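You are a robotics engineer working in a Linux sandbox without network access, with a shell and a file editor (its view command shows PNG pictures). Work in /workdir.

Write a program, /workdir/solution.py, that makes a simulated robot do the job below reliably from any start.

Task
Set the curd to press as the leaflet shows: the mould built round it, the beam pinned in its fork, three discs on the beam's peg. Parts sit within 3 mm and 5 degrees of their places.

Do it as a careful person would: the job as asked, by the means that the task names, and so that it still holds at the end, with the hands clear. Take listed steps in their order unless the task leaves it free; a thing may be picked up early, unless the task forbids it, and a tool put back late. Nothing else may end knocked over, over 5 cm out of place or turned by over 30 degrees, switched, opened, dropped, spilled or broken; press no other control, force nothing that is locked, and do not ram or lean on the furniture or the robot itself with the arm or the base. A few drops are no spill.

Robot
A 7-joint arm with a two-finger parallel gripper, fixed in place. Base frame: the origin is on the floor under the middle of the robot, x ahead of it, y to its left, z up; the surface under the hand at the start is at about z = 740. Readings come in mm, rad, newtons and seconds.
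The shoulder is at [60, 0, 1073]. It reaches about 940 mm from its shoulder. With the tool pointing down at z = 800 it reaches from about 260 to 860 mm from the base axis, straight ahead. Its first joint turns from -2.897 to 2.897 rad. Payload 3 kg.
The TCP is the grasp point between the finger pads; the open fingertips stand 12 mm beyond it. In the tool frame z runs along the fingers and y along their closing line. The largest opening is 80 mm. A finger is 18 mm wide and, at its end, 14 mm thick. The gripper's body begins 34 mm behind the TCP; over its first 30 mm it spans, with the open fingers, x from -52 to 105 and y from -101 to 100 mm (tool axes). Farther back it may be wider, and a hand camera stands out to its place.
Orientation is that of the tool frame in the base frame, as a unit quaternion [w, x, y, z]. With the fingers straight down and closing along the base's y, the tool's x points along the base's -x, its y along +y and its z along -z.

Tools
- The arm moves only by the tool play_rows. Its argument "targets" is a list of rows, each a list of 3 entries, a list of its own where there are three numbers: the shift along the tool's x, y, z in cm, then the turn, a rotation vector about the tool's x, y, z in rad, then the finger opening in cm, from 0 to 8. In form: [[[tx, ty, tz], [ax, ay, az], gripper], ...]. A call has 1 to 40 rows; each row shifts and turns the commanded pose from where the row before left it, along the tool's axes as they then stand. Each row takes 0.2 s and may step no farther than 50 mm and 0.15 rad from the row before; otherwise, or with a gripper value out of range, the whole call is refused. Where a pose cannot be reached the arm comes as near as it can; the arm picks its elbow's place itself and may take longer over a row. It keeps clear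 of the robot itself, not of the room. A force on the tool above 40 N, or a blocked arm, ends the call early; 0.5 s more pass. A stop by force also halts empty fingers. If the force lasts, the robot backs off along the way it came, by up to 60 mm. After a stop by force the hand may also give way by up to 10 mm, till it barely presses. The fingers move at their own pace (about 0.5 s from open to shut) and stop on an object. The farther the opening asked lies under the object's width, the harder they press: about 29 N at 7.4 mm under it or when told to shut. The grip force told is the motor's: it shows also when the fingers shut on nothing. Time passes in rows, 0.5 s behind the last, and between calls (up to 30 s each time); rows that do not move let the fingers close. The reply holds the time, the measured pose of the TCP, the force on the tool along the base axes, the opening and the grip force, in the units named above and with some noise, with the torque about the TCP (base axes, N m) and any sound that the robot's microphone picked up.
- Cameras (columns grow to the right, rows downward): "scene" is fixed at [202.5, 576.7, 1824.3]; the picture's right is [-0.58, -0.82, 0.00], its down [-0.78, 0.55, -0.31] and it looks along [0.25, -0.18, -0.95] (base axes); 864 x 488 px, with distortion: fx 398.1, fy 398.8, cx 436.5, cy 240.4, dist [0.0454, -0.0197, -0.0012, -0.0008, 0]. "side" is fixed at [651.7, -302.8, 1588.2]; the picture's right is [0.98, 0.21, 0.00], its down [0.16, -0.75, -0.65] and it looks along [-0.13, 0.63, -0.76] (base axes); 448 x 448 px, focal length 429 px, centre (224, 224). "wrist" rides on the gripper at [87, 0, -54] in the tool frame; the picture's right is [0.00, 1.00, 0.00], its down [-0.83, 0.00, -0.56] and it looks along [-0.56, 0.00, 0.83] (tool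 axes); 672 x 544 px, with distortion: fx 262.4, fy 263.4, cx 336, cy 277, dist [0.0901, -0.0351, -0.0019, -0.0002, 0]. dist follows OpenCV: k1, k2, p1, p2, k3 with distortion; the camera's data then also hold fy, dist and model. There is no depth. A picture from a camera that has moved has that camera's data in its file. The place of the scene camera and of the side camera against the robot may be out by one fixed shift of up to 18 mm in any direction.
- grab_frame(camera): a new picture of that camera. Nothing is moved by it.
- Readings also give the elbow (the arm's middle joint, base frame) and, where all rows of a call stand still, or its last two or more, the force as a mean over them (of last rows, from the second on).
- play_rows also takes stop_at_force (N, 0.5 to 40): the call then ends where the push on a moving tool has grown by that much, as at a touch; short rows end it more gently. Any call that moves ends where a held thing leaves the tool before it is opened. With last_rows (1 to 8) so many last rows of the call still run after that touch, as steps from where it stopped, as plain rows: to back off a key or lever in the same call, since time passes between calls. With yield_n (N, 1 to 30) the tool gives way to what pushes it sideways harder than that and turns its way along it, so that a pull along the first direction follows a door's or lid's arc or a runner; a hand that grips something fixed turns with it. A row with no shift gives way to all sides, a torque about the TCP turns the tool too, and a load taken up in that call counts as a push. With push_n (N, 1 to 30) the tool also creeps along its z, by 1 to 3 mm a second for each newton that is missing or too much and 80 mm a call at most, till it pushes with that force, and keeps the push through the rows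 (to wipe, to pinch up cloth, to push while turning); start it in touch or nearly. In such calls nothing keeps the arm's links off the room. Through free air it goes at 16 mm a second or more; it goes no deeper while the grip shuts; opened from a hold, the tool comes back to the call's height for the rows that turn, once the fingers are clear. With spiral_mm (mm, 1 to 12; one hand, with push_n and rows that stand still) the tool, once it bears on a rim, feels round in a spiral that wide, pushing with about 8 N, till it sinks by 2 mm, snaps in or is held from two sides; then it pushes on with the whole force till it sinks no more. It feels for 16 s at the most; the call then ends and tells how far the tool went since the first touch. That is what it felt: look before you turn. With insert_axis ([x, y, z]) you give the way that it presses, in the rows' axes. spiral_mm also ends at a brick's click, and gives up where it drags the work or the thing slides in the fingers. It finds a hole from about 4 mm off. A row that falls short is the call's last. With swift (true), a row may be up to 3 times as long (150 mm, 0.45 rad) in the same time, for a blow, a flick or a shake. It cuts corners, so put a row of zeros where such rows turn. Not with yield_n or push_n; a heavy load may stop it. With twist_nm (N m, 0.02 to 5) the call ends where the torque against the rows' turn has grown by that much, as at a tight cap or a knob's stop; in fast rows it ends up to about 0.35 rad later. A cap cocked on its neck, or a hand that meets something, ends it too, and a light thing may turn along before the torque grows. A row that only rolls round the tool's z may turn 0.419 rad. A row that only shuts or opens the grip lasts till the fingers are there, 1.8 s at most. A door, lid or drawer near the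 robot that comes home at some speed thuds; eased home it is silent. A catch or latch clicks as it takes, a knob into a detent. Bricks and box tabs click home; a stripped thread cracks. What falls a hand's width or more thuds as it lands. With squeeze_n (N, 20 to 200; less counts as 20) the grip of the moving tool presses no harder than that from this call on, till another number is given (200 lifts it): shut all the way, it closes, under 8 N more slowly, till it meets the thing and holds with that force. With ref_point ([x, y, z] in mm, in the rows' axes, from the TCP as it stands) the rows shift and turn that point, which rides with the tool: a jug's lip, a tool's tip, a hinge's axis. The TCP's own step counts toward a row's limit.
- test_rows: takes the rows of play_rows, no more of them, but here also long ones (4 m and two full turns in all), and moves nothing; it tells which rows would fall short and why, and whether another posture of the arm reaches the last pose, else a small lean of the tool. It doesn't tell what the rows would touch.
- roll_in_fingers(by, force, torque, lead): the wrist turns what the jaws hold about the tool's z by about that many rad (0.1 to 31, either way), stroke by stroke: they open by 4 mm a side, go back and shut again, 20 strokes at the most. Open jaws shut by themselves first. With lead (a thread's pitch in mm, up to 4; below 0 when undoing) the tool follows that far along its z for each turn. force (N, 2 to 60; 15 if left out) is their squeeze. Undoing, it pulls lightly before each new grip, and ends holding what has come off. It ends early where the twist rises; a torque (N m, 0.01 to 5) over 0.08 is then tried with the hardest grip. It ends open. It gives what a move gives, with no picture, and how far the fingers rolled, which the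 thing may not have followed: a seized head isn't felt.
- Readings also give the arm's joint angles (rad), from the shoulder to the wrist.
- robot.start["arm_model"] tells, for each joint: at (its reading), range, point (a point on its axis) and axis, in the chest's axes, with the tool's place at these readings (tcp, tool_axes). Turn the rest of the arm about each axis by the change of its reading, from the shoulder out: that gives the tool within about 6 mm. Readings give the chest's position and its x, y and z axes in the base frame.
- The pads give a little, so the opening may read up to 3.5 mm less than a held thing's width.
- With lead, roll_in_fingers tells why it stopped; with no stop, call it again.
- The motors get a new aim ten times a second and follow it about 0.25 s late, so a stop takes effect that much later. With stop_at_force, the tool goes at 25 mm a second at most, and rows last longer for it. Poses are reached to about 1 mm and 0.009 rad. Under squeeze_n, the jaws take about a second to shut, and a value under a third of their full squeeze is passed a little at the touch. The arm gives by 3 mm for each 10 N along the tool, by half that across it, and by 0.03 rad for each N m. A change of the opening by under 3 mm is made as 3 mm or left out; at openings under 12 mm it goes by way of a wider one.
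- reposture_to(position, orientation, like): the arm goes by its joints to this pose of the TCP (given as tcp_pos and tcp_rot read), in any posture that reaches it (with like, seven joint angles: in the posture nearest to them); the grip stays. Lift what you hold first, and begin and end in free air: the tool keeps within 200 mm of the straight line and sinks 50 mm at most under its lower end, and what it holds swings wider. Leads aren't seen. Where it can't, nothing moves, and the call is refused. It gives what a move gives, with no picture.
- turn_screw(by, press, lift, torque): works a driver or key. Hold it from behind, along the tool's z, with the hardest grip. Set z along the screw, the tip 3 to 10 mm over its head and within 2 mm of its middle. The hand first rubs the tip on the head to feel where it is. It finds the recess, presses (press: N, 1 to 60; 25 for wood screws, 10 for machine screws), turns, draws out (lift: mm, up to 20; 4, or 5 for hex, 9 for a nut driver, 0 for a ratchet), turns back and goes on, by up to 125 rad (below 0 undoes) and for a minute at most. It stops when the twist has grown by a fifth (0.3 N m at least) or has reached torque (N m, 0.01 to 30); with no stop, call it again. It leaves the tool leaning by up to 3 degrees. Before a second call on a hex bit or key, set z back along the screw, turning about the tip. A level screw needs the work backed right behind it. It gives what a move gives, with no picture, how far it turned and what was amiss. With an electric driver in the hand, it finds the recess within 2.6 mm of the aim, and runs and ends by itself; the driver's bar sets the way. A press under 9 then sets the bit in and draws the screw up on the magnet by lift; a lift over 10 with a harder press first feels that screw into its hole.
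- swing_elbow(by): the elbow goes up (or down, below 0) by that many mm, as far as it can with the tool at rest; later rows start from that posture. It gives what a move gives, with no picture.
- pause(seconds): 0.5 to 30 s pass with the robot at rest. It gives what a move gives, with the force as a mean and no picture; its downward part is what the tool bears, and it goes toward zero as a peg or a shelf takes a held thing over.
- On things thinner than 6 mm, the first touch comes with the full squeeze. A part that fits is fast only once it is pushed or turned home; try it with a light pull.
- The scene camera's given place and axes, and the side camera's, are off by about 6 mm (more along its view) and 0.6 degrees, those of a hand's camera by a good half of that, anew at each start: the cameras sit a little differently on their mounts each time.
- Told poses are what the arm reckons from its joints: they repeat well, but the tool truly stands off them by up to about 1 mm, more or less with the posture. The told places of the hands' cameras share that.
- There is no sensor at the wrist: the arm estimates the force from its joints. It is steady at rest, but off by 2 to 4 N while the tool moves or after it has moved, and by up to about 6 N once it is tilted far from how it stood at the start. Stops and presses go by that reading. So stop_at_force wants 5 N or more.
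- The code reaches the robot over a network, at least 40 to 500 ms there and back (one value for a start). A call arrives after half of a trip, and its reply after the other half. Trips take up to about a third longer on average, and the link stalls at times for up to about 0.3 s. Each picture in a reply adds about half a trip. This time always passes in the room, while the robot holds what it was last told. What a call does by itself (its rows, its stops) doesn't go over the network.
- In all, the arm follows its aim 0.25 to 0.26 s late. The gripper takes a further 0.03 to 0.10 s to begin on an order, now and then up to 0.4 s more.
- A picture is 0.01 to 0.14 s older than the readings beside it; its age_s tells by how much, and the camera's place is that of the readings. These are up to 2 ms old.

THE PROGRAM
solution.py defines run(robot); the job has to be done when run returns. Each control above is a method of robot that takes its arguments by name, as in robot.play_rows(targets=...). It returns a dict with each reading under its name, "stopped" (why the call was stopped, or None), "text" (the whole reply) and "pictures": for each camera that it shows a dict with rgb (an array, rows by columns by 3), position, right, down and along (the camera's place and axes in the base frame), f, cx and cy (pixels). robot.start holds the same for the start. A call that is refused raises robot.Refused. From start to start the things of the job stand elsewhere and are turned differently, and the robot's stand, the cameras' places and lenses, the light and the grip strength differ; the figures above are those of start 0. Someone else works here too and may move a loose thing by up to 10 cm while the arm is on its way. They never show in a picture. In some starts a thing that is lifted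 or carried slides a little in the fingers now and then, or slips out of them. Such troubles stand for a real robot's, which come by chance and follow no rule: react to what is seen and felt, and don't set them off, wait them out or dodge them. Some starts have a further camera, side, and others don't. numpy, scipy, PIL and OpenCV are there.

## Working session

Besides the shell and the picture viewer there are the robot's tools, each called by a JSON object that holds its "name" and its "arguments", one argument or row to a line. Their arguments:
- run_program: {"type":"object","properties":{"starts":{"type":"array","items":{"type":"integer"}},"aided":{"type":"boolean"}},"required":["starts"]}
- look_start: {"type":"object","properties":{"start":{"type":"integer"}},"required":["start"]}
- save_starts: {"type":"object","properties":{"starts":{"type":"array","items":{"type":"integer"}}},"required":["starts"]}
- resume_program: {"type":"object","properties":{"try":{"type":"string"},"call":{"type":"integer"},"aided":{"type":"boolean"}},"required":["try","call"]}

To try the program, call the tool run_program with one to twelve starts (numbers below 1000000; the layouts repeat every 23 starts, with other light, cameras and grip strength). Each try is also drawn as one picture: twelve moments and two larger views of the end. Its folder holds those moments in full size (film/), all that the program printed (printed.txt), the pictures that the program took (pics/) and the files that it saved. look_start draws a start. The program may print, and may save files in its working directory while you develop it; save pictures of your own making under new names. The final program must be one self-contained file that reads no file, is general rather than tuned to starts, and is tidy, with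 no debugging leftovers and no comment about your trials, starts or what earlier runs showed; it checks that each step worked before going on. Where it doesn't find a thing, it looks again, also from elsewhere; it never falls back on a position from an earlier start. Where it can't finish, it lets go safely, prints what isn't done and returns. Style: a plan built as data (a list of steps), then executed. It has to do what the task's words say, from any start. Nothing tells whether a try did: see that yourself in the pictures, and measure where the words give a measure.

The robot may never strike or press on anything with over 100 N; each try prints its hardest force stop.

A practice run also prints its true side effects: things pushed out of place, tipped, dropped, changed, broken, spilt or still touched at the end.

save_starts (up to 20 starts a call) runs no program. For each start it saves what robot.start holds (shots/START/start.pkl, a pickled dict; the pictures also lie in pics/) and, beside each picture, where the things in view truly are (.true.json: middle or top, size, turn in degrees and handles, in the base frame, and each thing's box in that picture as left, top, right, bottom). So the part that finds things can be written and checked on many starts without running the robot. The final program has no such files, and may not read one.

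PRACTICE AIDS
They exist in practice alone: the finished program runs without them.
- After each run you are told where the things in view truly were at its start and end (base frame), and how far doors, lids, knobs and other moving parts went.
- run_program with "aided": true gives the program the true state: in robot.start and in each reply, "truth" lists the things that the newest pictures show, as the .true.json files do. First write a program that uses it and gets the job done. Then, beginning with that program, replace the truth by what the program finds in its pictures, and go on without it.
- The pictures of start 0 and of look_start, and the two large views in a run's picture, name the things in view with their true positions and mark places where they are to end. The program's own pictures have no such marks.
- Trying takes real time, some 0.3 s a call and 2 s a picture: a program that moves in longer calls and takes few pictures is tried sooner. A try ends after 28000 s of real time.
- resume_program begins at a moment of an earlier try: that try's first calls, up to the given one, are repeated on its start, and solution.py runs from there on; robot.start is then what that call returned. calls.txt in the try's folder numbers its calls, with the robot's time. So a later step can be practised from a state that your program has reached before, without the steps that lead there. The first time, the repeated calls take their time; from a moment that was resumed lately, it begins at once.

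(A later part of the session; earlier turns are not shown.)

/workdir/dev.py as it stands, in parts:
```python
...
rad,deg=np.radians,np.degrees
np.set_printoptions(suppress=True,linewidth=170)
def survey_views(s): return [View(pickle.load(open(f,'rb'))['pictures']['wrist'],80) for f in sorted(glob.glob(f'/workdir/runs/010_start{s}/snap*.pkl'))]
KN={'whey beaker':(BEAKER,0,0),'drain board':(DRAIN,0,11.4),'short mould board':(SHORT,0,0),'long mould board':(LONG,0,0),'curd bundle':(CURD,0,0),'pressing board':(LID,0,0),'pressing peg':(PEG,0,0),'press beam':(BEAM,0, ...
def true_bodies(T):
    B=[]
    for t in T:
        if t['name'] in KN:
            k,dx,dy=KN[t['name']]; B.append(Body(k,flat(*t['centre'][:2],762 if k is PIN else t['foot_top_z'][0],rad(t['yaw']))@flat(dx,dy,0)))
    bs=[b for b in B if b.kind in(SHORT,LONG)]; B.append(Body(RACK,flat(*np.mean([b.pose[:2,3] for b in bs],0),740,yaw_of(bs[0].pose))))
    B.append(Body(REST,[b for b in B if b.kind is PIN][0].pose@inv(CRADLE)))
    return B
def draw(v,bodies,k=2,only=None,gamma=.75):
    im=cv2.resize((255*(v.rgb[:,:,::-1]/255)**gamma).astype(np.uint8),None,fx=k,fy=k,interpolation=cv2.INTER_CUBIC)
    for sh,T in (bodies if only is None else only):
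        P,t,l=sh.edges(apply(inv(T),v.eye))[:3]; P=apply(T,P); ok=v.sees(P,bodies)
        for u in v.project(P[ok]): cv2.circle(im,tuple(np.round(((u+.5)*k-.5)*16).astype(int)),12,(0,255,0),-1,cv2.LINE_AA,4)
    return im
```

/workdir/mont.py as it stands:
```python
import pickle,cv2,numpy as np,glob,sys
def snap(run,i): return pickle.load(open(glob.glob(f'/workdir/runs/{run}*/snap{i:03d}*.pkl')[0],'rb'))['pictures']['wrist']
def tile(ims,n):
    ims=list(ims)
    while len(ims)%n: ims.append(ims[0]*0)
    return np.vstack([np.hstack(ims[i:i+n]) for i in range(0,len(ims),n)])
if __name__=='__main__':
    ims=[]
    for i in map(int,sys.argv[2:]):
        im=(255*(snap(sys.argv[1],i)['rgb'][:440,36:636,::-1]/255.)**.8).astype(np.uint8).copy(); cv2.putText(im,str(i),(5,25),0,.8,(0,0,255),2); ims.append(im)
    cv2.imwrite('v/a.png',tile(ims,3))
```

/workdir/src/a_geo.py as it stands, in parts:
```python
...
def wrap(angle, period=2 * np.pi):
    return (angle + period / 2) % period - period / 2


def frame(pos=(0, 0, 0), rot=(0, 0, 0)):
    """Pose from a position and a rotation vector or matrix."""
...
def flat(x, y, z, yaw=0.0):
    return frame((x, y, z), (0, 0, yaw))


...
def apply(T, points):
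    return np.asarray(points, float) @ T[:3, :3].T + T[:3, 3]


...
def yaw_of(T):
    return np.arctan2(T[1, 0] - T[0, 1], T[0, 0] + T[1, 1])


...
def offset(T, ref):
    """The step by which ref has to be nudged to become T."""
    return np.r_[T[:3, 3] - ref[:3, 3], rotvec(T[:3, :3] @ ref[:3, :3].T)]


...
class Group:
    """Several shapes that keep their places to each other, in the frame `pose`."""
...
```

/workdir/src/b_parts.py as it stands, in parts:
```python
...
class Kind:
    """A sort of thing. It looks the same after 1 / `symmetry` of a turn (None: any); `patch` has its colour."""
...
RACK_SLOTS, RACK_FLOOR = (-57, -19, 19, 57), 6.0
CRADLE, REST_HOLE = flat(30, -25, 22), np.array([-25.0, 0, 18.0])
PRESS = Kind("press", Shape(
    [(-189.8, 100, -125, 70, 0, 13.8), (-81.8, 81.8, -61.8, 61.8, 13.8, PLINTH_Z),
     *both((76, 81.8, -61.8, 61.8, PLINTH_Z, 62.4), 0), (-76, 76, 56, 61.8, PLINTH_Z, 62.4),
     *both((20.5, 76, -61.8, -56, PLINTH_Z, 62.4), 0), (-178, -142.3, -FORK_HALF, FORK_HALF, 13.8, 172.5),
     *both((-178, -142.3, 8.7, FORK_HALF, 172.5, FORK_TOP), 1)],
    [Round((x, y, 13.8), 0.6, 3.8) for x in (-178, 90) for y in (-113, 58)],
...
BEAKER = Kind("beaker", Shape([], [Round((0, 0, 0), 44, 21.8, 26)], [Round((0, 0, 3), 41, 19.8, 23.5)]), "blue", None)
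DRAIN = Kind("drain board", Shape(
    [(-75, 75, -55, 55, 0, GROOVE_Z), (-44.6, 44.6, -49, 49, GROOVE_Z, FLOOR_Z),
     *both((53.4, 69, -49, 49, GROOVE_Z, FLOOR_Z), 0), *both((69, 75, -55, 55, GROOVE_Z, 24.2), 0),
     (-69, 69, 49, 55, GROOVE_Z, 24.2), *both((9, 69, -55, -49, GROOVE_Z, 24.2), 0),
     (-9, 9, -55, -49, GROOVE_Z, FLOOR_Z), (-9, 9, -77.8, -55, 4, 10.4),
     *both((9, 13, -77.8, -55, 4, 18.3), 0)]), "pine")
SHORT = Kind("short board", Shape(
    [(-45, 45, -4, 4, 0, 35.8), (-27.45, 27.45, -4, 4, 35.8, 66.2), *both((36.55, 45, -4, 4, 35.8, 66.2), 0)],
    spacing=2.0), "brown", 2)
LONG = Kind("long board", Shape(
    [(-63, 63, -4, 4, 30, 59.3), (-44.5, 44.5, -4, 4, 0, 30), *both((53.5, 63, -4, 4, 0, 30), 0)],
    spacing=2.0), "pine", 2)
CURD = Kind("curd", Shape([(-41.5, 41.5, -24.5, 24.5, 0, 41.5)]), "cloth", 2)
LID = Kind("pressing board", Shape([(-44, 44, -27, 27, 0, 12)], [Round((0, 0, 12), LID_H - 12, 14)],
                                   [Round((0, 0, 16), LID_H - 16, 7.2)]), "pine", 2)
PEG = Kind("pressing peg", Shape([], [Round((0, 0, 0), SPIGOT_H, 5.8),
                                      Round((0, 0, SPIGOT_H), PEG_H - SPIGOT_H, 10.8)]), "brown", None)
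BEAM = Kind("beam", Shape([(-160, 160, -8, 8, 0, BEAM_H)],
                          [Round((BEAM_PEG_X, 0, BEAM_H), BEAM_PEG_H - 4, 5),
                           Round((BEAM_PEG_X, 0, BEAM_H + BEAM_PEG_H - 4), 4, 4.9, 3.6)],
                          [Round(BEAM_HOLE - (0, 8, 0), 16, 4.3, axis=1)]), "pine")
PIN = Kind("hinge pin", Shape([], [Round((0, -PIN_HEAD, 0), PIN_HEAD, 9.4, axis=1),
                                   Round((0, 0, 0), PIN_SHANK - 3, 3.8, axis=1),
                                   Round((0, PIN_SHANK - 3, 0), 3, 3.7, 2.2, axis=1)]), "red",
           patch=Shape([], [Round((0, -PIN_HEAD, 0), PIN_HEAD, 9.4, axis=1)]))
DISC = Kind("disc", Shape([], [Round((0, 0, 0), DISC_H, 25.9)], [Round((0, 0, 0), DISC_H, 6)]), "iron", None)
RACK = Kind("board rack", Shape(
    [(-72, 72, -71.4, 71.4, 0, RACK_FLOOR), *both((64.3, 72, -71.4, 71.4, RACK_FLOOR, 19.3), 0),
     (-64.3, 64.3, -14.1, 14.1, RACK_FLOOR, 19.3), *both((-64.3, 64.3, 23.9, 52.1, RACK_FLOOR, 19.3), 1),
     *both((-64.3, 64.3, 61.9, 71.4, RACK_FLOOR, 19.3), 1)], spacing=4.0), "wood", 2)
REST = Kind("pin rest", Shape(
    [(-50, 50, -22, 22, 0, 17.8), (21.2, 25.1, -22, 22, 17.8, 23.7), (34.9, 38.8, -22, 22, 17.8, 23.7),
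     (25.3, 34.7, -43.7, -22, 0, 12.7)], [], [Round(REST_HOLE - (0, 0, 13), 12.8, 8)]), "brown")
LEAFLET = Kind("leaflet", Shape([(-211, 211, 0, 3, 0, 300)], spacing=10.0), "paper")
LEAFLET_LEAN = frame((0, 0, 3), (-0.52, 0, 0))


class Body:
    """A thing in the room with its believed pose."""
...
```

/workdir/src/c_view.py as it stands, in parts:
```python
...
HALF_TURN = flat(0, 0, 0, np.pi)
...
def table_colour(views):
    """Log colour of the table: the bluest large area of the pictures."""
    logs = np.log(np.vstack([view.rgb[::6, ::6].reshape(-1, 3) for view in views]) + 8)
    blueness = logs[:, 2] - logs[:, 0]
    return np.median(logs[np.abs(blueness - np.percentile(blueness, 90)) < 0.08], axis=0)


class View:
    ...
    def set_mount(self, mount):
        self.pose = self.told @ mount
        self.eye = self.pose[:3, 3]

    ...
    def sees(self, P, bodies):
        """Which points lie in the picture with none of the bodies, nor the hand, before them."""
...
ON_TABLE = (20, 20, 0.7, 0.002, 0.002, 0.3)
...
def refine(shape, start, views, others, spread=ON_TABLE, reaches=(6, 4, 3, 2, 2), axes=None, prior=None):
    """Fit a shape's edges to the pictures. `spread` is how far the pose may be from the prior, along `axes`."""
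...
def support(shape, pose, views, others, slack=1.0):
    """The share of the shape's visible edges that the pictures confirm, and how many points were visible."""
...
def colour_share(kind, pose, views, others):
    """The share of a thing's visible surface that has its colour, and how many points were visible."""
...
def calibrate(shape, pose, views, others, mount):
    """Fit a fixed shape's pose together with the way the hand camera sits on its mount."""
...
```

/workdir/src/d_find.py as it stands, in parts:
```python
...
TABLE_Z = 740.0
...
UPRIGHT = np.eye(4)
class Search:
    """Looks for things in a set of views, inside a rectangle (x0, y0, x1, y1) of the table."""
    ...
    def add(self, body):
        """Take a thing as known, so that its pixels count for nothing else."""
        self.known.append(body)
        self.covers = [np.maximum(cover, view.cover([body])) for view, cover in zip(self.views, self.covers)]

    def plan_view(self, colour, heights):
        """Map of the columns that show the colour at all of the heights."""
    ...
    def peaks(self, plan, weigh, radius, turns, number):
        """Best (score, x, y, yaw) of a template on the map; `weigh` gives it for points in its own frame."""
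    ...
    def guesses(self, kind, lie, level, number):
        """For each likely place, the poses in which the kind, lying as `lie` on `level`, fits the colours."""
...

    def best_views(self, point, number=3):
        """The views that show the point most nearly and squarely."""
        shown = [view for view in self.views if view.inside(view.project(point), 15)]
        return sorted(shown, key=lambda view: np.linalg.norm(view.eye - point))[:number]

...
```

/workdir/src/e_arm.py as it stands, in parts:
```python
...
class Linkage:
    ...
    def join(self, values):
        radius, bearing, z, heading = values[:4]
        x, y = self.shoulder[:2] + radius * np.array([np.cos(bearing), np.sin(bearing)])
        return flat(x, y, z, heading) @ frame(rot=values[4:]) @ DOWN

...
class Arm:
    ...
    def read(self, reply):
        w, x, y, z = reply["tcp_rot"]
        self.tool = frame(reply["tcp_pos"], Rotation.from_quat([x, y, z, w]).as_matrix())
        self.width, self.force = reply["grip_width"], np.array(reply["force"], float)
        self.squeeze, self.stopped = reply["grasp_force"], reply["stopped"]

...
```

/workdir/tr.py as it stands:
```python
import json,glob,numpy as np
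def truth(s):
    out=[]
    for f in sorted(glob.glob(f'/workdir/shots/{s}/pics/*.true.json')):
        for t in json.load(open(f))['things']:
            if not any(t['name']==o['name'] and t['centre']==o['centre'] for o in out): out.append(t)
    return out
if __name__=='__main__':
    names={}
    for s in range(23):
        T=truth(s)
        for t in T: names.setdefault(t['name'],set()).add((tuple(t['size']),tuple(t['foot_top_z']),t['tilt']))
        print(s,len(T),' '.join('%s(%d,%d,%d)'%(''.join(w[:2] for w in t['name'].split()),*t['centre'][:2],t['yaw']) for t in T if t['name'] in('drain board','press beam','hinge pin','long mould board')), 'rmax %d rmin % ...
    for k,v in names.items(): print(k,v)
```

{"name": "run_program", "arguments": {
  "starts": [0,1,2,3,4,5,6,7,8,9,10,11]
}}

```text
start 0: the program ran to its end; ended at 29 s after 20 calls; force stops 0; side effects: none; picture: runs/011_start0/film.png
truly, at the start (base frame, mm): whey beaker middle [741.0, 32.0, 762.0], turned 118.0 degrees; drain board middle [441.0, 723.0, 752.0], turned -19.0 degrees; short mould board middle [319.0, 559.0, 779.0], turned 43.0 degrees; short mould board middle [293.0, 587.0, 779.0], turned 43.0 degrees; curd bundle middle [640.0, 294.0, 762.0], turned -175.0 degrees; long mould board middle [267.0, 614.0, 776.0], turned 43.0 degrees; long mould board middle [241.0, 642.0, 776.0], turned 43.0 degrees; pressing board middle [832.0, 282.0, 755.0], turned -144.0 degrees; pressing peg middle [634.0, 533.0, 761.0], turned 151.0 degrees; press beam middle [389.0, 357.0, 774.0], turned -52.0 degrees; hinge pin middle [757.0, 185.0, 762.0], turned -28.0 degrees; iron disc middle [731.0, 367.0, 746.0], turned -48.0 degrees; iron disc middle [614.0, 125.0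, 746.0], turned -11.0 degrees; iron disc middle [551.0, 204.0, 746.0], turned 179.0 degrees
truly, at the end (base frame, mm): whey beaker middle [741.0, 32.0, 762.0], turned 118.0 degrees; drain board middle [441.0, 723.0, 752.0], turned -19.0 degrees; short mould board middle [319.0, 559.0, 779.0], turned 43.0 degrees; short mould board middle [293.0, 587.0, 779.0], turned 43.0 degrees; curd bundle middle [640.0, 294.0, 762.0], turned -175.0 degrees; long mould board middle [267.0, 614.0, 776.0], turned 43.0 degrees; long mould board middle [241.0, 642.0, 776.0], turned 43.0 degrees; pressing board middle [832.0, 282.0, 755.0], turned -144.0 degrees; pressing peg middle [634.0, 533.0, 761.0], turned 151.0 degrees; press beam middle [389.0, 357.0, 774.0], turned -52.0 degrees; hinge pin middle [757.0, 185.0, 762.0], turned -28.0 degrees; iron disc middle [731.0, 367.0, 746.0], turned -48.0 degrees; iron disc middle [614.0, 125.0, 746.0], turned -11.0 degrees; iron disc middle [551.0, 204.0, 746.0], turned 179.0 degrees; pin rest middle [729.0, 198.0, 752.0], turned -28.0 degrees

start 1: the program ran to its end; ended at 33 s after 20 calls; force stops 0; side effects: none; picture: runs/011_start1/film.png
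truly, at the start (base frame, mm): whey beaker middle [499.0, 403.0, 762.0], turned 168.0 degrees; drain board middle [449.0, 570.0, 752.0], turned -172.0 degrees; short mould board middle [267.0, 323.0, 779.0], turned 45.0 degrees; short mould board middle [240.0, 349.0, 779.0], turned 45.0 degrees; curd bundle middle [802.0, 84.0, 762.0], turned 125.0 degrees; long mould board middle [212.0, 376.0, 776.0], turned 45.0 degrees; long mould board middle [185.0, 403.0, 776.0], turned 45.0 degrees; pressing board middle [754.0, -93.0, 755.0], turned -165.0 degrees; pressing peg middle [596.0, 97.0, 761.0], turned -127.0 degrees; press beam middle [367.0, 123.0, 774.0], turned -43.0 degrees; hinge pin middle [639.0, -60.0, 762.0], turned -68.0 degrees; iron disc middle [544.0, 44.0, 746.0], turned -44.0 degrees; iron disc middle [684.0, 131.0, 746.0], turned 98.0 degrees; iron disc middle [776.0, -227.0, 746.0], turned 105.0 degrees
truly, at the end (base frame, mm): whey beaker middle [499.0, 403.0, 762.0], turned 168.0 degrees; drain board middle [449.0, 570.0, 752.0], turned -172.0 degrees; short mould board middle [267.0, 323.0, 779.0], turned 45.0 degrees; short mould board middle [240.0, 349.0, 779.0], turned 45.0 degrees; curd bundle middle [802.0, 84.0, 762.0], turned 125.0 degrees; long mould board middle [212.0, 376.0, 776.0], turned 45.0 degrees; long mould board middle [185.0, 403.0, 776.0], turned 45.0 degrees; pressing board middle [754.0, -93.0, 755.0], turned -165.0 degrees; pressing peg middle [596.0, 97.0, 761.0], turned -127.0 degrees; press beam middle [367.0, 123.0, 774.0], turned -43.0 degrees; hinge pin middle [639.0, -60.0, 762.0], turned -68.0 degrees; iron disc middle [544.0, 44.0, 746.0], turned -44.0 degrees; iron disc middle [684.0, 131.0, 746.0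], turned 98.0 degrees; iron disc middle [776.0, -227.0, 746.0], turned 105.0 degrees; pin rest middle [627.0, -32.0, 752.0], turned -68.0 degrees

start 2: the program ran to its end; ended at 26 s after 20 calls; force stops 0; side effects: none; picture: runs/011_start2/film.png
truly, at the start (base frame, mm): whey beaker middle [580.0, 515.0, 762.0], turned 23.0 degrees; drain board middle [298.0, 766.0, 752.0], turned 29.0 degrees; short mould board middle [105.0, 624.0, 779.0], turned 47.0 degrees; short mould board middle [77.0, 650.0, 779.0], turned 47.0 degrees; curd bundle middle [424.0, 629.0, 762.0], turned 144.0 degrees; long mould board middle [49.0, 676.0, 776.0], turned 47.0 degrees; long mould board middle [21.0, 702.0, 776.0], turned 47.0 degrees; pressing board middle [514.0, 414.0, 755.0], turned -133.0 degrees; pressing peg middle [636.0, 140.0, 761.0], turned -115.0 degrees; press beam middle [221.0, 464.0, 774.0], turned -44.0 degrees; hinge pin middle [602.0, 218.0, 762.0], turned -55.0 degrees; iron disc middle [664.0, 351.0, 746.0], turned 151.0 degrees; iron disc middle [526.0, 170.0, 746.0], turned -27.0 degrees; iron disc middle [444.0, 306.0, 746.0], turned 163.0 degrees; pin rest middle [583.0, 241.0, 752.0], turned -55.0 degrees
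truly, at the end (base frame, mm): whey beaker middle [580.0, 515.0, 762.0], turned 23.0 degrees; drain board middle [298.0, 766.0, 752.0], turned 29.0 degrees; short mould board middle [105.0, 624.0, 779.0], turned 47.0 degrees; short mould board middle [77.0, 650.0, 779.0], turned 47.0 degrees; curd bundle middle [424.0, 629.0, 762.0], turned 144.0 degrees; long mould board middle [49.0, 676.0, 776.0], turned 47.0 degrees; long mould board middle [21.0, 702.0, 776.0], turned 47.0 degrees; pressing board middle [514.0, 414.0, 755.0], turned -133.0 degrees; pressing peg middle [636.0, 140.0, 761.0], turned -115.0 degrees; press beam middle [221.0, 464.0, 774.0], turned -44.0 degrees; hinge pin middle [602.0, 218.0, 762.0], turned -55.0 degrees; iron disc middle [664.0, 351.0, 746.0], turned 151.0 degrees; iron disc middle [526.0, 170.0, 746.0], turned -27.0 degrees; iron disc middle [444.0, 306.0, 746.0], turned 163.0 degrees; pin rest middle [583.0, 241.0, 752.0], turned -55.0 degrees

start 3: the program ran to its end; ended at 31 s after 20 calls; force stops 0; side effects: none; picture: runs/011_start3/film.png
truly, at the start (base frame, mm): whey beaker middle [740.0, 54.0, 762.0], turned -60.0 degrees; drain board middle [616.0, 476.0, 752.0], turned -9.0 degrees; short mould board middle [428.0, 485.0, 779.0], turned 5.0 degrees; short mould board middle [424.0, 523.0, 779.0], turned 5.0 degrees; curd bundle middle [658.0, 175.0, 762.0], turned 99.0 degrees; long mould board middle [421.0, 560.0, 776.0], turned 5.0 degrees; long mould board middle [417.0, 598.0, 776.0], turned 5.0 degrees; pressing board middle [629.0, -96.0, 755.0], turned 40.0 degrees; pressing peg middle [356.0, -268.0, 761.0], turned -125.0 degrees; press beam middle [342.0, 283.0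, 774.0], turned -90.0 degrees; hinge pin middle [427.0, -163.0, 762.0], turned -71.0 degrees; iron disc middle [376.0, -20.0, 746.0], turned 54.0 degrees; iron disc middle [507.0, -1.0, 746.0], turned -33.0 degrees; iron disc middle [478.0, -253.0, 746.0], turned -53.0 degrees; pin rest middle [416.0, -135.0, 752.0], turned -71.0 degrees
truly, at the end (base frame, mm): whey beaker middle [740.0, 54.0, 762.0], turned -60.0 degrees; drain board middle [616.0, 476.0, 752.0], turned -9.0 degrees; short mould board middle [428.0, 485.0, 779.0], turned 5.0 degrees; short mould board middle [424.0, 523.0, 779.0], turned 5.0 degrees; curd bundle middle [658.0, 175.0, 762.0], turned 99.0 degrees; long mould board middle [421.0, 560.0, 776.0], turned 5.0 degrees; long mould board middle [417.0, 598.0, 776.0], turned 5.0 degrees; pressing board middle [629.0, -96.0, 755.0], turned 40.0 degrees; pressing peg middle [356.0, -268.0, 761.0], turned -125.0 degrees; press beam middle [342.0, 283.0, 774.0], turned -90.0 degrees; hinge pin middle [427.0, -163.0, 762.0], turned -71.0 degrees; iron disc middle [376.0, -20.0, 746.0], turned 54.0 degrees; iron disc middle [507.0, -1.0, 746.0], turned -33.0 degrees; iron disc middle [478.0, -253.0, 746.0], turned -53.0 degrees; board rack middle [422.0, 541.0, 750.0], turned 5.0 degrees

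start 4: the program ran to its end; ended at 38 s after 20 calls; force stops 0; side effects: none; picture: runs/011_start4/film.png
truly, at the start (base frame, mm): whey beaker middle [493.0, 314.0, 762.0], turned 50.0 degrees; drain board middle [247.0, 779.0, 752.0], turned 56.0 degrees; short mould board middle [150.0, 609.0, 779.0], turned 49.0 degrees; short mould board middle [121.0, 634.0, 779.0], turned 49.0 degrees; curd bundle middle [674.0, 418.0, 762.0], turned -105.0 degrees; long mould board middle [92.0, 659.0, 776.0], turned 49.0 degrees; long mould board middle [63.0, 684.0, 776.0], turned 49.0 degrees; pressing board middle [524.0, 138.0, 755.0], turned -153.0 degrees; pressing peg middle [606.0, 111.0, 761.0], turned -30.0 degrees; press beam middle [246.0, 370.0, 774.0], turned -45.0 degrees; hinge pin middle [593.0, 231.0, 762.0], turned -61.0 degrees; iron disc middle [706.0, 294.0, 746.0], turned 147.0 degrees; iron disc middle [577.0, 499.0, 746.0], turned -35.0 degrees; iron disc middle [550.0, 391.0, 746.0], turned -38.0 degrees; pin rest middle [577.0, 256.0, 752.0], turned -61.0 degrees
truly, at the end (base frame, mm): whey beaker middle [493.0, 314.0, 762.0], turned 50.0 degrees; drain board middle [247.0, 779.0, 752.0], turned 56.0 degrees; short mould board middle [150.0, 609.0, 779.0], turned 49.0 degrees; short mould board middle [121.0, 634.0, 779.0], turned 49.0 degrees; curd bundle middle [674.0, 418.0, 762.0], turned -105.0 degrees; long mould board middle [92.0, 659.0, 776.0], turned 49.0 degrees; long mould board middle [63.0, 684.0, 776.0], turned 49.0 degrees; pressing board middle [524.0, 138.0, 755.0], turned -153.0 degrees; pressing peg middle [606.0, 111.0, 761.0], turned -30.0 degrees; press beam middle [246.0, 370.0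, 774.0], turned -45.0 degrees; hinge pin middle [593.0, 231.0, 762.0], turned -61.0 degrees; iron disc middle [706.0, 294.0, 746.0], turned 147.0 degrees; iron disc middle [577.0, 499.0, 746.0], turned -35.0 degrees; iron disc middle [550.0, 391.0, 746.0], turned -38.0 degrees; pin rest middle [577.0, 256.0, 752.0], turned -61.0 degrees

start 5: the program ran to its end; ended at 29 s after 20 calls; force stops 0; side effects: none; picture: runs/011_start5/film.png
truly, at the start (base frame, mm): whey beaker middle [703.0, 408.0, 762.0], turned -59.0 degrees; drain board middle [384.0, 748.0, 752.0], turned -15.0 degrees; short mould board middle [267.0, 587.0, 779.0], turned 44.0 degrees; short mould board middle [241.0, 615.0, 779.0], turned 44.0 degrees; curd bundle middle [805.0, 314.0, 762.0], turned -78.0 degrees; long mould board middle [214.0, 642.0, 776.0], turned 44.0 degrees; long mould board middle [188.0, 669.0, 776.0], turned 44.0 degrees; pressing board middle [741.0, 527.0, 755.0], turned 163.0 degrees; pressing peg middle [795.0, 167.0, 761.0], turned -77.0 degrees; press beam middle [417.0, 380.0, 774.0], turned -38.0 degrees; hinge pin middle [731.0, 247.0, 762.0], turned -45.0 degrees; iron disc middle [562.0, 610.0, 746.0], turned 112.0 degrees; iron disc middle [609.0, 321.0, 746.0], turned 102.0 degrees; iron disc middle [650.0, 139.0, 746.0], turned 107.0 degrees
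truly, at the end (base frame, mm): whey beaker middle [703.0, 408.0, 762.0], turned -59.0 degrees; drain board middle [384.0, 748.0, 752.0], turned -15.0 degrees; short mould board middle [267.0, 587.0, 779.0], turned 44.0 degrees; short mould board middle [241.0, 615.0, 779.0], turned 44.0 degrees; curd bundle middle [805.0, 314.0, 762.0], turned -78.0 degrees; long mould board middle [214.0, 642.0, 776.0], turned 44.0 degrees; long mould board middle [188.0, 669.0, 776.0], turned 44.0 degrees; pressing board middle [741.0, 527.0, 755.0], turned 163.0 degrees; pressing peg middle [795.0, 167.0, 761.0], turned -77.0 degrees; press beam middle [417.0, 380.0, 774.0], turned -38.0 degrees; hinge pin middle [731.0, 247.0, 762.0], turned -45.0 degrees; iron disc middle [562.0, 610.0, 746.0], turned 112.0 degrees; iron disc middle [609.0, 321.0, 746.0], turned 102.0 degrees; iron disc middle [650.0, 139.0, 746.0], turned 107.0 degrees; board rack middle [228.0, 628.0, 750.0], turned 44.0 degrees

start 6: the program ran to its end; ended at 34 s after 20 calls; force stops 0; side effects: none; picture: runs/011_start6/film.png
truly, at the start (base frame, mm): whey beaker middle [473.0, 628.0, 762.0], turned -26.0 degrees; drain board middle [348.0, 818.0, 752.0], turned -64.0 degrees; short mould board middle [172.0, 654.0, 779.0], turned 20.0 degrees; short mould board middle [159.0, 690.0, 779.0], turned 20.0 degrees; curd bundle middle [642.0, 463.0, 762.0], turned 158.0 degrees; long mould board middle [146.0, 726.0, 776.0], turned 20.0 degrees; long mould board middle [133.0, 761.0, 776.0], turned 20.0 degrees; pressing board middle [823.0, 359.0, 755.0], turned -33.0 degrees; pressing peg middle [592.0, 583.0, 761.0], turned -89.0 degrees; press beam middle [376.0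, 353.0, 774.0], turned -43.0 degrees; hinge pin middle [715.0, 265.0, 762.0], turned -47.0 degrees; iron disc middle [740.0, 118.0, 746.0], turned 169.0 degrees; iron disc middle [547.0, 203.0, 746.0], turned 5.0 degrees; iron disc middle [525.0, 339.0, 746.0], turned -163.0 degrees
truly, at the end (base frame, mm): whey beaker middle [473.0, 628.0, 762.0], turned -26.0 degrees; drain board middle [348.0, 818.0, 752.0], turned -64.0 degrees; short mould board middle [172.0, 654.0, 779.0], turned 20.0 degrees; short mould board middle [159.0, 690.0, 779.0], turned 20.0 degrees; curd bundle middle [642.0, 463.0, 762.0], turned 158.0 degrees; long mould board middle [146.0, 726.0, 776.0], turned 20.0 degrees; long mould board middle [133.0, 761.0, 776.0], turned 20.0 degrees; pressing board middle [823.0, 359.0, 755.0], turned -33.0 degrees; pressing peg middle [592.0, 583.0, 761.0], turned -89.0 degrees; press beam middle [376.0, 353.0, 774.0], turned -43.0 degrees; hinge pin middle [715.0, 265.0, 762.0], turned -47.0 degrees; iron disc middle [740.0, 118.0, 746.0], turned 169.0 degrees; iron disc middle [547.0, 203.0, 746.0], turned 5.0 degrees; iron disc middle [525.0, 339.0, 746.0], turned -163.0 degrees; pin rest middle [694.0, 286.0, 752.0], turned -47.0 degrees

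start 7: the program ran to its end; ended at 32 s after 20 calls; force stops 0; side effects: none; picture: runs/011_start7/film.png
truly, at the start (base frame, mm): whey beaker middle [495.0, 243.0, 762.0], turned 44.0 degrees; drain board middle [380.0, 775.0, 752.0], turned 63.0 degrees; short mould board middle [223.0, 646.0, 779.0], turned 58.0 degrees; short mould board middle [191.0, 666.0, 779.0], turned 58.0 degrees; curd bundle middle [570.0, 371.0, 762.0], turned -119.0 degrees; long mould board middle [158.0, 686.0, 776.0], turned 58.0 degrees; long mould board middle [126.0, 706.0, 776.0], turned 58.0 degrees; pressing board middle [663.0, 469.0, 755.0], turned 146.0 degrees; pressing peg middle [559.0, 205.0, 761.0], turned 126.0 degrees; press beam middle [346.0, 396.0, 774.0], turned -53.0 degrees; hinge pin middle [654.0, 211.0, 762.0], turned -54.0 degrees; iron disc middle [550.0, 553.0, 746.0], turned -132.0 degrees; iron disc middle [776.0, 259.0, 746.0], turned 3.0 degrees; iron disc middle [624.0, 103.0, 746.0], turned -24.0 degrees
truly, at the end (base frame, mm): whey beaker middle [495.0, 243.0, 762.0], turned 44.0 degrees; drain board middle [380.0, 775.0, 752.0], turned 63.0 degrees; short mould board middle [223.0, 646.0, 779.0], turned 58.0 degrees; short mould board middle [191.0, 666.0, 779.0], turned 58.0 degrees; curd bundle middle [570.0, 371.0, 762.0], turned -119.0 degrees; long mould board middle [158.0, 686.0, 776.0], turned 58.0 degrees; long mould board middle [126.0, 706.0, 776.0], turned 58.0 degrees; pressing board middle [663.0, 469.0, 755.0], turned 146.0 degrees; pressing peg middle [559.0, 205.0, 761.0], turned 126.0 degrees; press beam middle [346.0, 396.0, 774.0], turned -53.0 degrees; hinge pin middle [654.0,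 211.0, 762.0], turned -54.0 degrees; iron disc middle [550.0, 553.0, 746.0], turned -132.0 degrees; iron disc middle [776.0, 259.0, 746.0], turned 3.0 degrees; iron disc middle [624.0, 103.0, 746.0], turned -24.0 degrees; board rack middle [175.0, 676.0, 750.0], turned 58.0 degrees

start 8: the program ran to its end; ended at 32 s after 20 calls; force stops 0; side effects: none; picture: runs/011_start8/film.png
truly, at the start (base frame, mm): whey beaker middle [667.0, 493.0, 762.0], turned -85.0 degrees; drain board middle [379.0, 726.0, 752.0], turned 125.0 degrees; short mould board middle [178.0, 615.0, 779.0], turned 34.0 degrees; short mould board middle [156.0, 646.0, 779.0], turned 34.0 degrees; curd bundle middle [526.0, 365.0, 762.0], turned 53.0 degrees; long mould board middle [135.0, 678.0, 776.0], turned 34.0 degrees; long mould board middle [113.0, 709.0, 776.0], turned 34.0 degrees; pressing board middle [823.0, 398.0, 755.0], turned 19.0 degrees; pressing peg middle [482.0, 210.0, 761.0], turned 174.0 degrees; press beam middle [312.0, 316.0, 774.0], turned -44.0 degrees; hinge pin middle [604.0, 139.0, 762.0], turned -54.0 degrees; iron disc middle [639.0, 326.0, 746.0], turned -78.0 degrees; iron disc middle [759.0, 124.0, 746.0], turned -176.0 degrees; iron disc middle [658.0, 66.0, 746.0], turned 157.0 degrees
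truly, at the end (base frame, mm): whey beaker middle [667.0, 493.0, 762.0], turned -85.0 degrees; drain board middle [379.0, 726.0, 752.0], turned 125.0 degrees; short mould board middle [178.0, 615.0, 779.0], turned 34.0 degrees; short mould board middle [156.0, 646.0, 779.0], turned 34.0 degrees; curd bundle middle [526.0, 365.0, 762.0], turned 53.0 degrees; long mould board middle [135.0, 678.0, 776.0], turned 34.0 degrees; long mould board middle [113.0, 709.0, 776.0], turned 34.0 degrees; pressing board middle [823.0, 398.0, 755.0], turned 19.0 degrees; pressing peg middle [482.0, 210.0, 761.0], turned 174.0 degrees; press beam middle [312.0, 316.0, 774.0], turned -44.0 degrees; hinge pin middle [604.0, 139.0, 762.0], turned -54.0 degrees; iron disc middle [639.0, 326.0, 746.0], turned -78.0 degrees; iron disc middle [759.0, 124.0, 746.0], turned -176.0 degrees; iron disc middle [658.0, 66.0, 746.0], turned 157.0 degrees; board rack middle [146.0, 662.0, 750.0], turned 34.0 degrees

start 9: the program ran to its end; ended at 39 s after 20 calls; force stops 0; side effects: none; picture: runs/011_start9/film.png
truly, at the start (base frame, mm): whey beaker middle [656.0, 344.0, 762.0], turned 115.0 degrees; drain board middle [481.0, 630.0, 752.0], turned 59.0 degrees; short mould board middle [280.0, 381.0, 779.0], turned 54.0 degrees; short mould board middle [250.0, 404.0, 779.0], turned 54.0 degrees; curd bundle middle [840.0, 165.0, 762.0], turned -21.0 degrees; long mould board middle [219.0, 426.0, 776.0], turned 54.0 degrees; long mould board middle [188.0, 449.0, 776.0], turned 54.0 degrees; pressing board middle [783.0, 64.0, 755.0], turned -55.0 degrees; pressing peg middle [739.0, 264.0, 761.0], turned -39.0 degrees; press beam middle [386.0,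 185.0, 774.0], turned -44.0 degrees; hinge pin middle [738.0, -22.0, 762.0], turned -45.0 degrees; iron disc middle [725.0, 144.0, 746.0], turned 135.0 degrees; iron disc middle [597.0, 72.0, 746.0], turned -135.0 degrees; iron disc middle [658.0, -93.0, 746.0], turned -97.0 degrees; board rack middle [234.0, 415.0, 750.0], turned 54.0 degrees
truly, at the end (base frame, mm): whey beaker middle [656.0, 344.0, 762.0], turned 115.0 degrees; drain board middle [481.0, 630.0, 752.0], turned 59.0 degrees; short mould board middle [280.0, 381.0, 779.0], turned 54.0 degrees; short mould board middle [250.0, 404.0, 779.0], turned 54.0 degrees; curd bundle middle [840.0, 165.0, 762.0], turned -21.0 degrees; long mould board middle [219.0, 426.0, 776.0], turned 54.0 degrees; long mould board middle [188.0, 449.0, 776.0], turned 54.0 degrees; pressing board middle [783.0, 64.0, 755.0], turned -55.0 degrees; pressing peg middle [739.0, 264.0, 761.0], turned -39.0 degrees; press beam middle [386.0, 185.0, 774.0], turned -44.0 degrees; hinge pin middle [738.0, -22.0, 762.0], turned -45.0 degrees; iron disc middle [725.0, 144.0, 746.0], turned 135.0 degrees; iron disc middle [597.0, 72.0, 746.0], turned -135.0 degrees; iron disc middle [658.0, -93.0, 746.0], turned -97.0 degrees; pin rest middle [716.0, -2.0, 752.0], turned -45.0 degrees

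start 10: the program ran to its end; ended at 34 s after 20 calls; force stops 0; side effects: none; picture: runs/011_start10/film.png
truly, at the start (base frame, mm): whey beaker middle [592.0, 489.0, 762.0], turned 1.0 degrees; drain board middle [316.0, 849.0, 752.0], turned -172.0 degrees; short mould board middle [161.0, 705.0, 779.0], turned 36.0 degrees; short mould board middle [138.0, 736.0, 779.0], turned 36.0 degrees; curd bundle middle [484.0, 743.0, 762.0], turned -106.0 degrees; long mould board middle [116.0, 766.0, 776.0], turned 36.0 degrees; long mould board middle [93.0, 797.0, 776.0], turned 36.0 degrees; pressing board middle [600.0, 633.0, 755.0], turned -141.0 degrees; pressing peg middle [662.0, 531.0, 761.0], turned -39.0 degrees; press beam middle [320.0, 475.0, 774.0], turned -37.0 degrees; hinge pin middle [698.0, 307.0, 762.0], turned -35.0 degrees; iron disc middle [471.0, 323.0, 746.0], turned -122.0 degrees; iron disc middle [570.0, 240.0, 746.0], turned -165.0 degrees; iron disc middle [681.0, 178.0, 746.0], turned 115.0 degrees
truly, at the end (base frame, mm): whey beaker middle [592.0, 489.0, 762.0], turned 1.0 degrees; drain board middle [316.0, 849.0, 752.0], turned -172.0 degrees; short mould board middle [161.0, 705.0, 779.0], turned 36.0 degrees; short mould board middle [138.0, 736.0, 779.0], turned 36.0 degrees; curd bundle middle [484.0, 743.0, 762.0], turned -106.0 degrees; long mould board middle [116.0, 766.0, 776.0], turned 36.0 degrees; long mould board middle [93.0, 797.0, 776.0], turned 36.0 degrees; pressing board middle [600.0, 633.0, 755.0], turned -141.0 degrees; pressing peg middle [662.0, 531.0, 761.0], turned -39.0 degrees; press beam middle [320.0, 475.0, 774.0], turned -37.0 degrees; hinge pin middle [698.0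, 307.0, 762.0], turned -35.0 degrees; iron disc middle [471.0, 323.0, 746.0], turned -122.0 degrees; iron disc middle [570.0, 240.0, 746.0], turned -165.0 degrees; iron disc middle [681.0, 178.0, 746.0], turned 115.0 degrees; board rack middle [127.0, 751.0, 750.0], turned 36.0 degrees

start 11: the program ran to its end; ended at 29 s after 20 calls; force stops 0; side effects: none; picture: runs/011_start11/film.png
truly, at the start (base frame, mm): whey beaker middle [669.0, 87.0, 762.0], turned 34.0 degrees; drain board middle [333.0, 773.0, 752.0], turned 12.0 degrees; short mould board middle [129.0, 675.0, 779.0], turned 33.0 degrees; short mould board middle [109.0, 707.0, 779.0], turned 33.0 degrees; curd bundle middle [501.0, 617.0, 762.0], turned -145.0 degrees; long mould board middle [88.0, 739.0, 776.0], turned 33.0 degrees; long mould board middle [68.0, 771.0, 776.0], turned 33.0 degrees; pressing board middle [597.0, 421.0, 755.0], turned 147.0 degrees; pressing peg middle [456.0, 406.0, 762.0], turned 166.0 degrees; press beam middle [263.0, 416.0, 774.0], turned -46.0 degrees; hinge pin middle [526.0, 141.0, 762.0], turned -57.0 degrees; iron disc middle [511.0, 368.0, 746.0], turned -124.0 degrees; iron disc middle [760.0, 378.0, 746.0], turned -132.0 degrees; iron disc middle [685.0, 319.0, 746.0], turned 45.0 degrees
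truly, at the end (base frame, mm): whey beaker middle [669.0, 87.0, 762.0], turned 34.0 degrees; drain board middle [333.0, 773.0, 752.0], turned 12.0 degrees; short mould board middle [129.0, 675.0, 779.0], turned 33.0 degrees; short mould board middle [109.0, 707.0, 779.0], turned 33.0 degrees; curd bundle middle [501.0, 617.0, 762.0], turned -145.0 degrees; long mould board middle [88.0, 739.0, 776.0], turned 33.0 degrees; long mould board middle [68.0, 771.0, 776.0], turned 33.0 degrees; pressing board middle [597.0, 421.0, 755.0], turned 147.0 degrees; pressing peg middle [456.0, 406.0, 762.0], turned 166.0 degrees; press beam middle [263.0, 416.0, 774.0], turned -46.0 degrees; hinge pin middle [526.0, 141.0, 762.0], turned -57.0 degrees; iron disc middle [511.0, 368.0, 746.0], turned -124.0 degrees; iron disc middle [760.0, 378.0, 746.0], turned -132.0 degrees; iron disc middle [685.0, 319.0, 746.0], turned 45.0 degrees; board rack middle [99.0, 723.0, 750.0], turned 33.0 degrees
```

```bash
cd /workdir; python3 - <<'E'
p='src/d_find.py'; s=open(p).read()
a=s.index('    def best_views'); 
s=s[:a]+'''    def best_views(self, shape, pose, number=3):
        """The views that show the most of a thing, and from near."""
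        P = apply(pose, shape.points[::len(shape.points) // 40 + 1])
        worth = [view.sees(P, self.known).mean() / np.linalg.norm(view.eye - P.mean(0)) for view in self.views]
        return [self.views[i] for i in np.argsort(worth)[::-1][:number]]

    def confirm(self, kind, poses, spread=ON_TABLE, contents=()):
        """Refine the most promising of the poses: (score from 0 to 1, pose). `contents` lie in the thing."""
        members = [(kind, UPRIGHT), *contents]
        shape = Group([(member.shape, T) for member, T in members], UPRIGHT) if contents else kind.shape
        views = self.best_views(kind.shape, poses[0])
        if len(poses) > 4:
            poses = sorted(poses, key=lambda T: -support(shape, T, views[:2], self.known, 2.5)[0])[:4]
        found = []
        for pose in poses:
            pose = refine(shape, pose, views, self.known, spread)
            around = self.known + [(shape, pose)] * bool(contents)
            found.append((np.mean([evidence(member, pose @ T, views, around) for member, T in members]), pose))
        return max(found, key=lambda pair: pair[0])

    def candidates(self, kind, lies=(UPRIGHT,), level=TABLE_Z, number=3, contents=()):
        """All (score, pose) worth a look, the best first."""
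        places = [poses for lie in lies for poses in self.guesses(kind, lie, level, number)]
        if contents:
            places = [poses + [T @ HALF_TURN for T in poses] for poses in places]
        return sorted((self.confirm(kind, poses, contents=contents) for poses in places), key=lambda pair: -pair[0])

    def leaflet(self):
        """The leaflet by its lower edge: paper behind a straight line, table before it and at its ends."""
        def weigh(P):
            x, y = np.abs(P[..., 0]), P[..., 1]
            inner, front = (x < 205) & (y > 4) & (y < 22), (x < 205) & (y < -6) & (y > -24)
            ends = (x > 225) & (x < 260) & (y > -4) & (y < 12)
            return inner / inner.sum() - 0.5 * front / front.sum() - 0.9 * ends / ends.sum()

        plan = self.plan_view("paper", [TABLE_Z + 3])
        places = self.peaks(plan, weigh, 262, np.linspace(0, 2 * np.pi, 120, False), 4)
        found = [self.confirm(LEAFLET, [flat(x, y, TABLE_Z, yaw) @ LEAFLET_LEAN for _, x, y, yaw in place],
                              (30, 30, 3, 0.02, 0.02, 0.3)) for place in places]
        return sorted(found, key=lambda pair: -pair[0])


def evidence(kind, pose, views, others):
    """From 0 to 1: how well edges and colour in the views agree with the thing lying at this pose."""
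    edges, count = support(kind.shape, pose, views, others, 2.5 if kind in (CURD, LEAFLET) else 1.0)
    return edges * colour_share(kind, pose, views, others)[0] * min(count / 20, 1)


'''
open(p,'w').write(s)
p='src/b_parts.py'; s=open(p).read()
s=s.replace('''LEAFLET_LEAN = frame((0, 0, 3), (-0.52, 0, 0))
''','''LEAFLET_LEAN = frame((0, 0, 3), (-0.52, 0, 0))
CONTENTS = {RACK: [(kind, flat(0, y, RACK_FLOOR)) for kind, y in zip((SHORT, SHORT, LONG, LONG), RACK_SLOTS)],
            REST: [(PIN, CRADLE)]}
''')
open(p,'w').write(s)
E
sed -i 's/runs\/010_start/runs\/011_start/; s/\[a-g\]_/[a-h]_/' dev.py
cat > t_find.py <<'E'
from dev import *
ims=[]
for s in map(int,sys.argv[1:]):
    t0=time.time(); V=survey_views(s); tab=table_colour(V)
    for v in V: v.table=tab
    TB=true_bodies(truth(s)); S=Search(V,(-200,-500,1150,1150),[]); out=[]
    c=S.candidates(PRESS); P,M=calibrate(PRESS.shape,c[0][1],V,[],np.eye(4)); S=Search(V,(-200,-500,1150,1150),[Body(PRESS,P)])
    out.append('press %s ->%.2f'%(np.round([x[0] for x in c],2),evidence(PRESS,P,V,[]))); 
    c=S.leaflet(); out.append('leaf %s'%(np.round([x[0] for x in c],2))); S.add(Body(LEAFLET,c[0][1]))
    for k,n in ((BEAM,1),(DRAIN,1),(RACK,1),(REST,1),(LID,1),(CURD,1),(BEAKER,1),(DISC,3),(PEG,1)):
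        c=S.candidates(k,number=n+2,contents=CONTENTS.get(k,())); e=[]
        for sc,T in c[:n]:
            S.add(Body(k,T)); tb=min((b for b in TB if b.kind is k),key=lambda b:np.linalg.norm(b.pose[:3,3]-T[:3,3]))
            for kk,TT in CONTENTS.get(k,()): S.add(Body(kk,T@TT))
            e.append('%.1f'%np.linalg.norm((tb.pose-T)[:2,3])+('' if k.round else '/%.0f'%deg(wrap(yaw_of(T)-yaw_of(tb.pose),2*np.pi/k.symmetry))))
        out.append('%s %s e%s'%(k.name[-4:],' '.join('%d'%(100*x[0]) for x in c[:n+1]),','.join(e)))
    print(s,'%.0fs'%(time.time()-t0),' | '.join(out),flush=True); ims.append(cv2.resize(draw(V[2],S.known),(672,544),interpolation=cv2.INTER_AREA))
    pickle.dump(([(b.kind.name,b.pose) for b in S.known],M),open(f'v/world{s}.pkl','wb'))
E
export OMP_NUM_THREADS=1 OPENBLAS_NUM_THREADS=1; (python3 t_find.py 0 1 2 3 4 5 > /tmp/o1 2>&1 &  python3 t_find.py 6 7 8 9 10 11 > /tmp/o2 2>&1; wait); cat /tmp/o1 /tmp/o2
```

```text
0 26s press [0.24 0.19 0.06] ->0.43 | leaf [0.77 0.37 0.15 0.  ] | beam 83 49 e2.1/-0 | oard 63 13 e3.5/0 | rack 63 19 e2.3/1 | rest 77 19 e3.0/0 | oard 89 28 e1.2/-0 | curd 96 43 e0.9/-0 | aker 44 23 e1.4 | disc 93 92 89 32 e1.6,1.3,1.4 |  peg 84 e1.4
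1 26s press [0.45 0.16 0.11] ->0.57 | leaf [0.74 0.34 0.03 0.  ] | beam 92 46 e0.9/-0 | oard 94 13 e1.7/-0 | rack 82 15 e1.2/0 | rest 82 13 e0.5/-0 | oard 95 32 e1.1/-0 | curd 94 55 e1.0/-0 | aker 60 22 e1.2 | disc 96 96 94 34 e1.3,1.1,1.7 |  peg 95 e1.8
2 29s press [0.48 0.06 0.04] ->0.53 | leaf [0.78 0.46 0.06 0.01] | beam 91 48 e2.0/0 | oard 54 11 e4.3/3 | rack 85 16 e1.5/-0 | rest 81 17 e1.7/0 | oard 93 31 e1.1/0 | curd 95 38 e2.2/-0 | aker 69 17 e3.0 | disc 94 91 91 30 e1.5,1.0,2.0 |  peg 78 31 e2.6
3 29s press [0.43 0.1  0.06] ->0.53 | leaf [0.78 0.58 0.24 0.  ] | beam 94 48 e2.2/0 | oard 91 10 e2.9/-0 | rack 84 16 e2.3/0 | rest 77 10 e3.1/-0 | oard 93 30 e1.4/0 | curd 96 36 e2.0/-1 | aker 75 e1.8 | disc 97 96 93 17 e1.9,1.5,1.5 |  peg 85 e1.8
4 29s press [0.28 0.16 0.08] ->0.42 | leaf [0.79 0.45 0.07 0.01] | beam 56 35 e1.7/0 | oard 46 14 e5.1/-0 | rack 81 14 e0.3/0 | rest 72 16 e0.8/1 | oard 88 29 e1.8/-0 | curd 88 32 e0.3/-2 | aker 39 13 e1.7 | disc 88 88 82 27 e0.6,0.4,0.3 |  peg 70 29 e2.6
5 29s press [0.38 0.13 0.05] ->0.45 | leaf [0.69 0.38 0.   0.  ] | beam 89 47 e2.4/0 | oard 93 12 e2.0/0 | rack 81 19 e1.8/0 | rest 79 18 e0.8/1 | oard 91 29 e2.0/-0 | curd 96 29 e1.8/-1 | aker 70 17 e2.2 | disc 94 93 79 39 e2.3,1.5,0.7 |  peg 86 e1.4
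6 26s press [0.46 0.09 0.08] ->0.61 | leaf [0.77 0.41 0.03 0.  ] | beam 89 42 e0.6/0 | oard 70 12 e6.5/-0 | rack 87 14 e1.0/0 | rest 79 18 e0.7/0 | oard 89 27 e0.2/0 | curd 95 37 e0.4/-0 | aker 54 14 e2.2 | disc 93 93 89 29 e0.7,0.6,0.7 |  peg 86 29 e0.4
7 27s press [0.38 0.14 0.05] ->0.47 | leaf [0.79 0.4  0.03 0.  ] | beam 85 44 e1.3/-0 | oard 59 17 e7.8/-0 | rack 76 17 e1.4/0 | rest 75 21 e0.2/-0 | oard 89 30 e0.9/0 | curd 94 38 e0.6/-1 | aker 40 17 e1.0 | disc 96 92 86 36 e1.8,1.0,0.9 |  peg 88 31 e1.5
8 29s press [0.26 0.12 0.04] ->0.48 | leaf [0.77 0.48 0.03 0.  ] | beam 89 41 e0.1/-0 | oard 93 13 e1.0/0 | rack 84 10 e0.9/0 | rest 75 18 e1.7/0 | oard 90 25 e0.1/0 | curd 94 46 e0.2/-1 | aker 78 13 e0.4 | disc 95 93 91 47 e0.6,0.7,1.2 |  peg 86 24 e0.8
9 28s press [0.24 0.14] ->0.56 | leaf [0.73 0.41 0.   0.  ] | beam 92 46 e0.8/0 | oard 60 13 e5.2/1 | rack 79 11 e1.4/-0 | rest 82 16 e1.2/-0 | oard 98 31 e2.7/1 | curd 95 46 e3.3/0 | aker 67 20 e3.6 | disc 94 93 92 43 e3.0,2.2,2.2 |  peg 78 e2.8
10 29s press [0.29 0.11 0.09] ->0.57 | leaf [0.72 0.31 0.   0.  ] | beam 86 43 e1.2/0 | oard 90 16 e1.6/1 | rack 86 13 e1.0/1 | rest 79 16 e1.2/1 | oard 91 27 e1.6/0 | curd 88 53 e1.9/2 | aker 75 15 e0.8 | disc 94 93 91 45 e1.2,0.9,1.6 |  peg 90 35 e1.5
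11 29s press [0.41 0.1  0.09] ->0.55 | leaf [0.82 0.54 0.05 0.02] | beam 80 34 e1.4/0 | oard 86 14 e1.5/-0 | rack 80 15 e1.9/-0 | rest 67 16 e2.2/0 | oard 90 34 e0.6/0 | curd 92 45 e1.7/-1 | aker 46 13 e0.8 | disc 92 89 88 27 e0.7,0.7,1.3 |  peg 69 25 e2.2
```

```bash
cd /workdir; cat >> dev.py <<'E'
KINDS={k.name:k for k in (PRESS,BEAKER,DRAIN,SHORT,LONG,CURD,LID,PEG,BEAM,PIN,DISC,RACK,REST,LEAFLET)}
def world(s):
    W,M=pickle.load(open(f'/workdir/v/world{s}.pkl','rb')); return [Body(KINDS[n],T) for n,T in W],M
E
cat > /tmp/q.py <<'E'
import sys; sys.path.insert(0,'/workdir')
from dev import *
for s in (3,9,5,8):
    W,M=world(s); V=survey_views(s); tab=table_colour(V)
    for v in V: v.table=tab; v.set_mount(M)
    TB=true_bodies(truth(s)); P=W[0].pose
    print(s,'mount',offset(M,np.eye(4)).round(4),'z',P[2,3].round(2),'sup',support(PRESS.shape,P,V,W[1:])[0],'col',colour_share(PRESS,P,V,W[1:])[0],colour_share(Kind('a',PRESS.shape,'wood'),P,V,W[1:])[0])
    o=[]
    for b in W[2:]:
        if b.kind in (LID,CURD,DISC,PEG,BEAM,BEAKER):
            tb=min((t for t in TB if t.kind is b.kind),key=lambda t:np.linalg.norm(b.pose[:3,3]-t.pose[:3,3]))
            o.append('%s %s'%(b.kind.name[-4:],(b.pose-tb.pose)[:3,3].round(1)))
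    print('   ',*o)
W,M=world(7); V=survey_views(7)
for v in V: v.set_mount(M)
cv2.imwrite('v/a.png',tile([cv2.resize(draw(V[i],W),(672,544),interpolation=cv2.INTER_AREA) for i in (1,2,7,8)],2))
E
python3 /tmp/q.py
```

```text
3 mount [-0.5303 -3.3824  0.5897 -0.0044 -0.003  -0.0001] z 741.96 sup 0.9382237932293207 col 0.56907296 0.99669254
    beam [-1.9 -1.1  1.9] oard [-1.2 -0.7  1.6] curd [-1.9 -0.5  0.1] aker [-1.7 -0.8  1.1] disc [-1.9 -0.5  1.7] disc [-1.2 -1.   2.2] disc [-1.5 -0.2  1.6]  peg [-1.7 -0.6  1.6]
9 mount [1.9779 0.3499 7.5278 0.0043 0.0029 0.0003] z 744.93 sup 0.9113237236741941 col 0.62339175 0.99558574
    beam [0.3 0.7 3. ] oard [0.9 2.6 3.7] curd [2.9 1.5 1.5] aker [1.7 3.1 2. ] disc [1.2 2.8 3.5] disc [0.1 2.2 3.3] disc [1.6 1.4 4.4]  peg [1.7 2.2 2.1]
5 mount [-2.1486  2.6018 -3.1917  0.0019  0.0021  0.001 ] z 738.98 sup 0.9372579432043677 col 0.48175806 0.99893415
    beam [ 2.2  1.1 -1. ] oard [ 1.3  1.5 -1.3] curd [ 1.6  0.8 -1.7] aker [ 2.   0.8 -0.9] disc [ 1.9  1.3 -0.8] disc [ 1.   1.1 -0.5] disc [ 0.7  0.2 -0.4]  peg [ 1.1  0.8 -0.4]
8 mount [-1.2822  3.3517  1.2602 -0.0008  0.0039 -0.0012] z 740.72 sup 0.9254992283295218 col 0.5198151 0.9965787
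    beam [-0.   0.1  0.1] oard [ 0.   0.  -0.3] curd [ 0.  -0.2 -0.1] aker [ 0.3 -0.4  0.3] disc [-0.6  0.   1.2] disc [-0.5  0.4  0.4] disc [-1.2 -0.2  0.5]  peg [-0.3  0.7  1. ]
```

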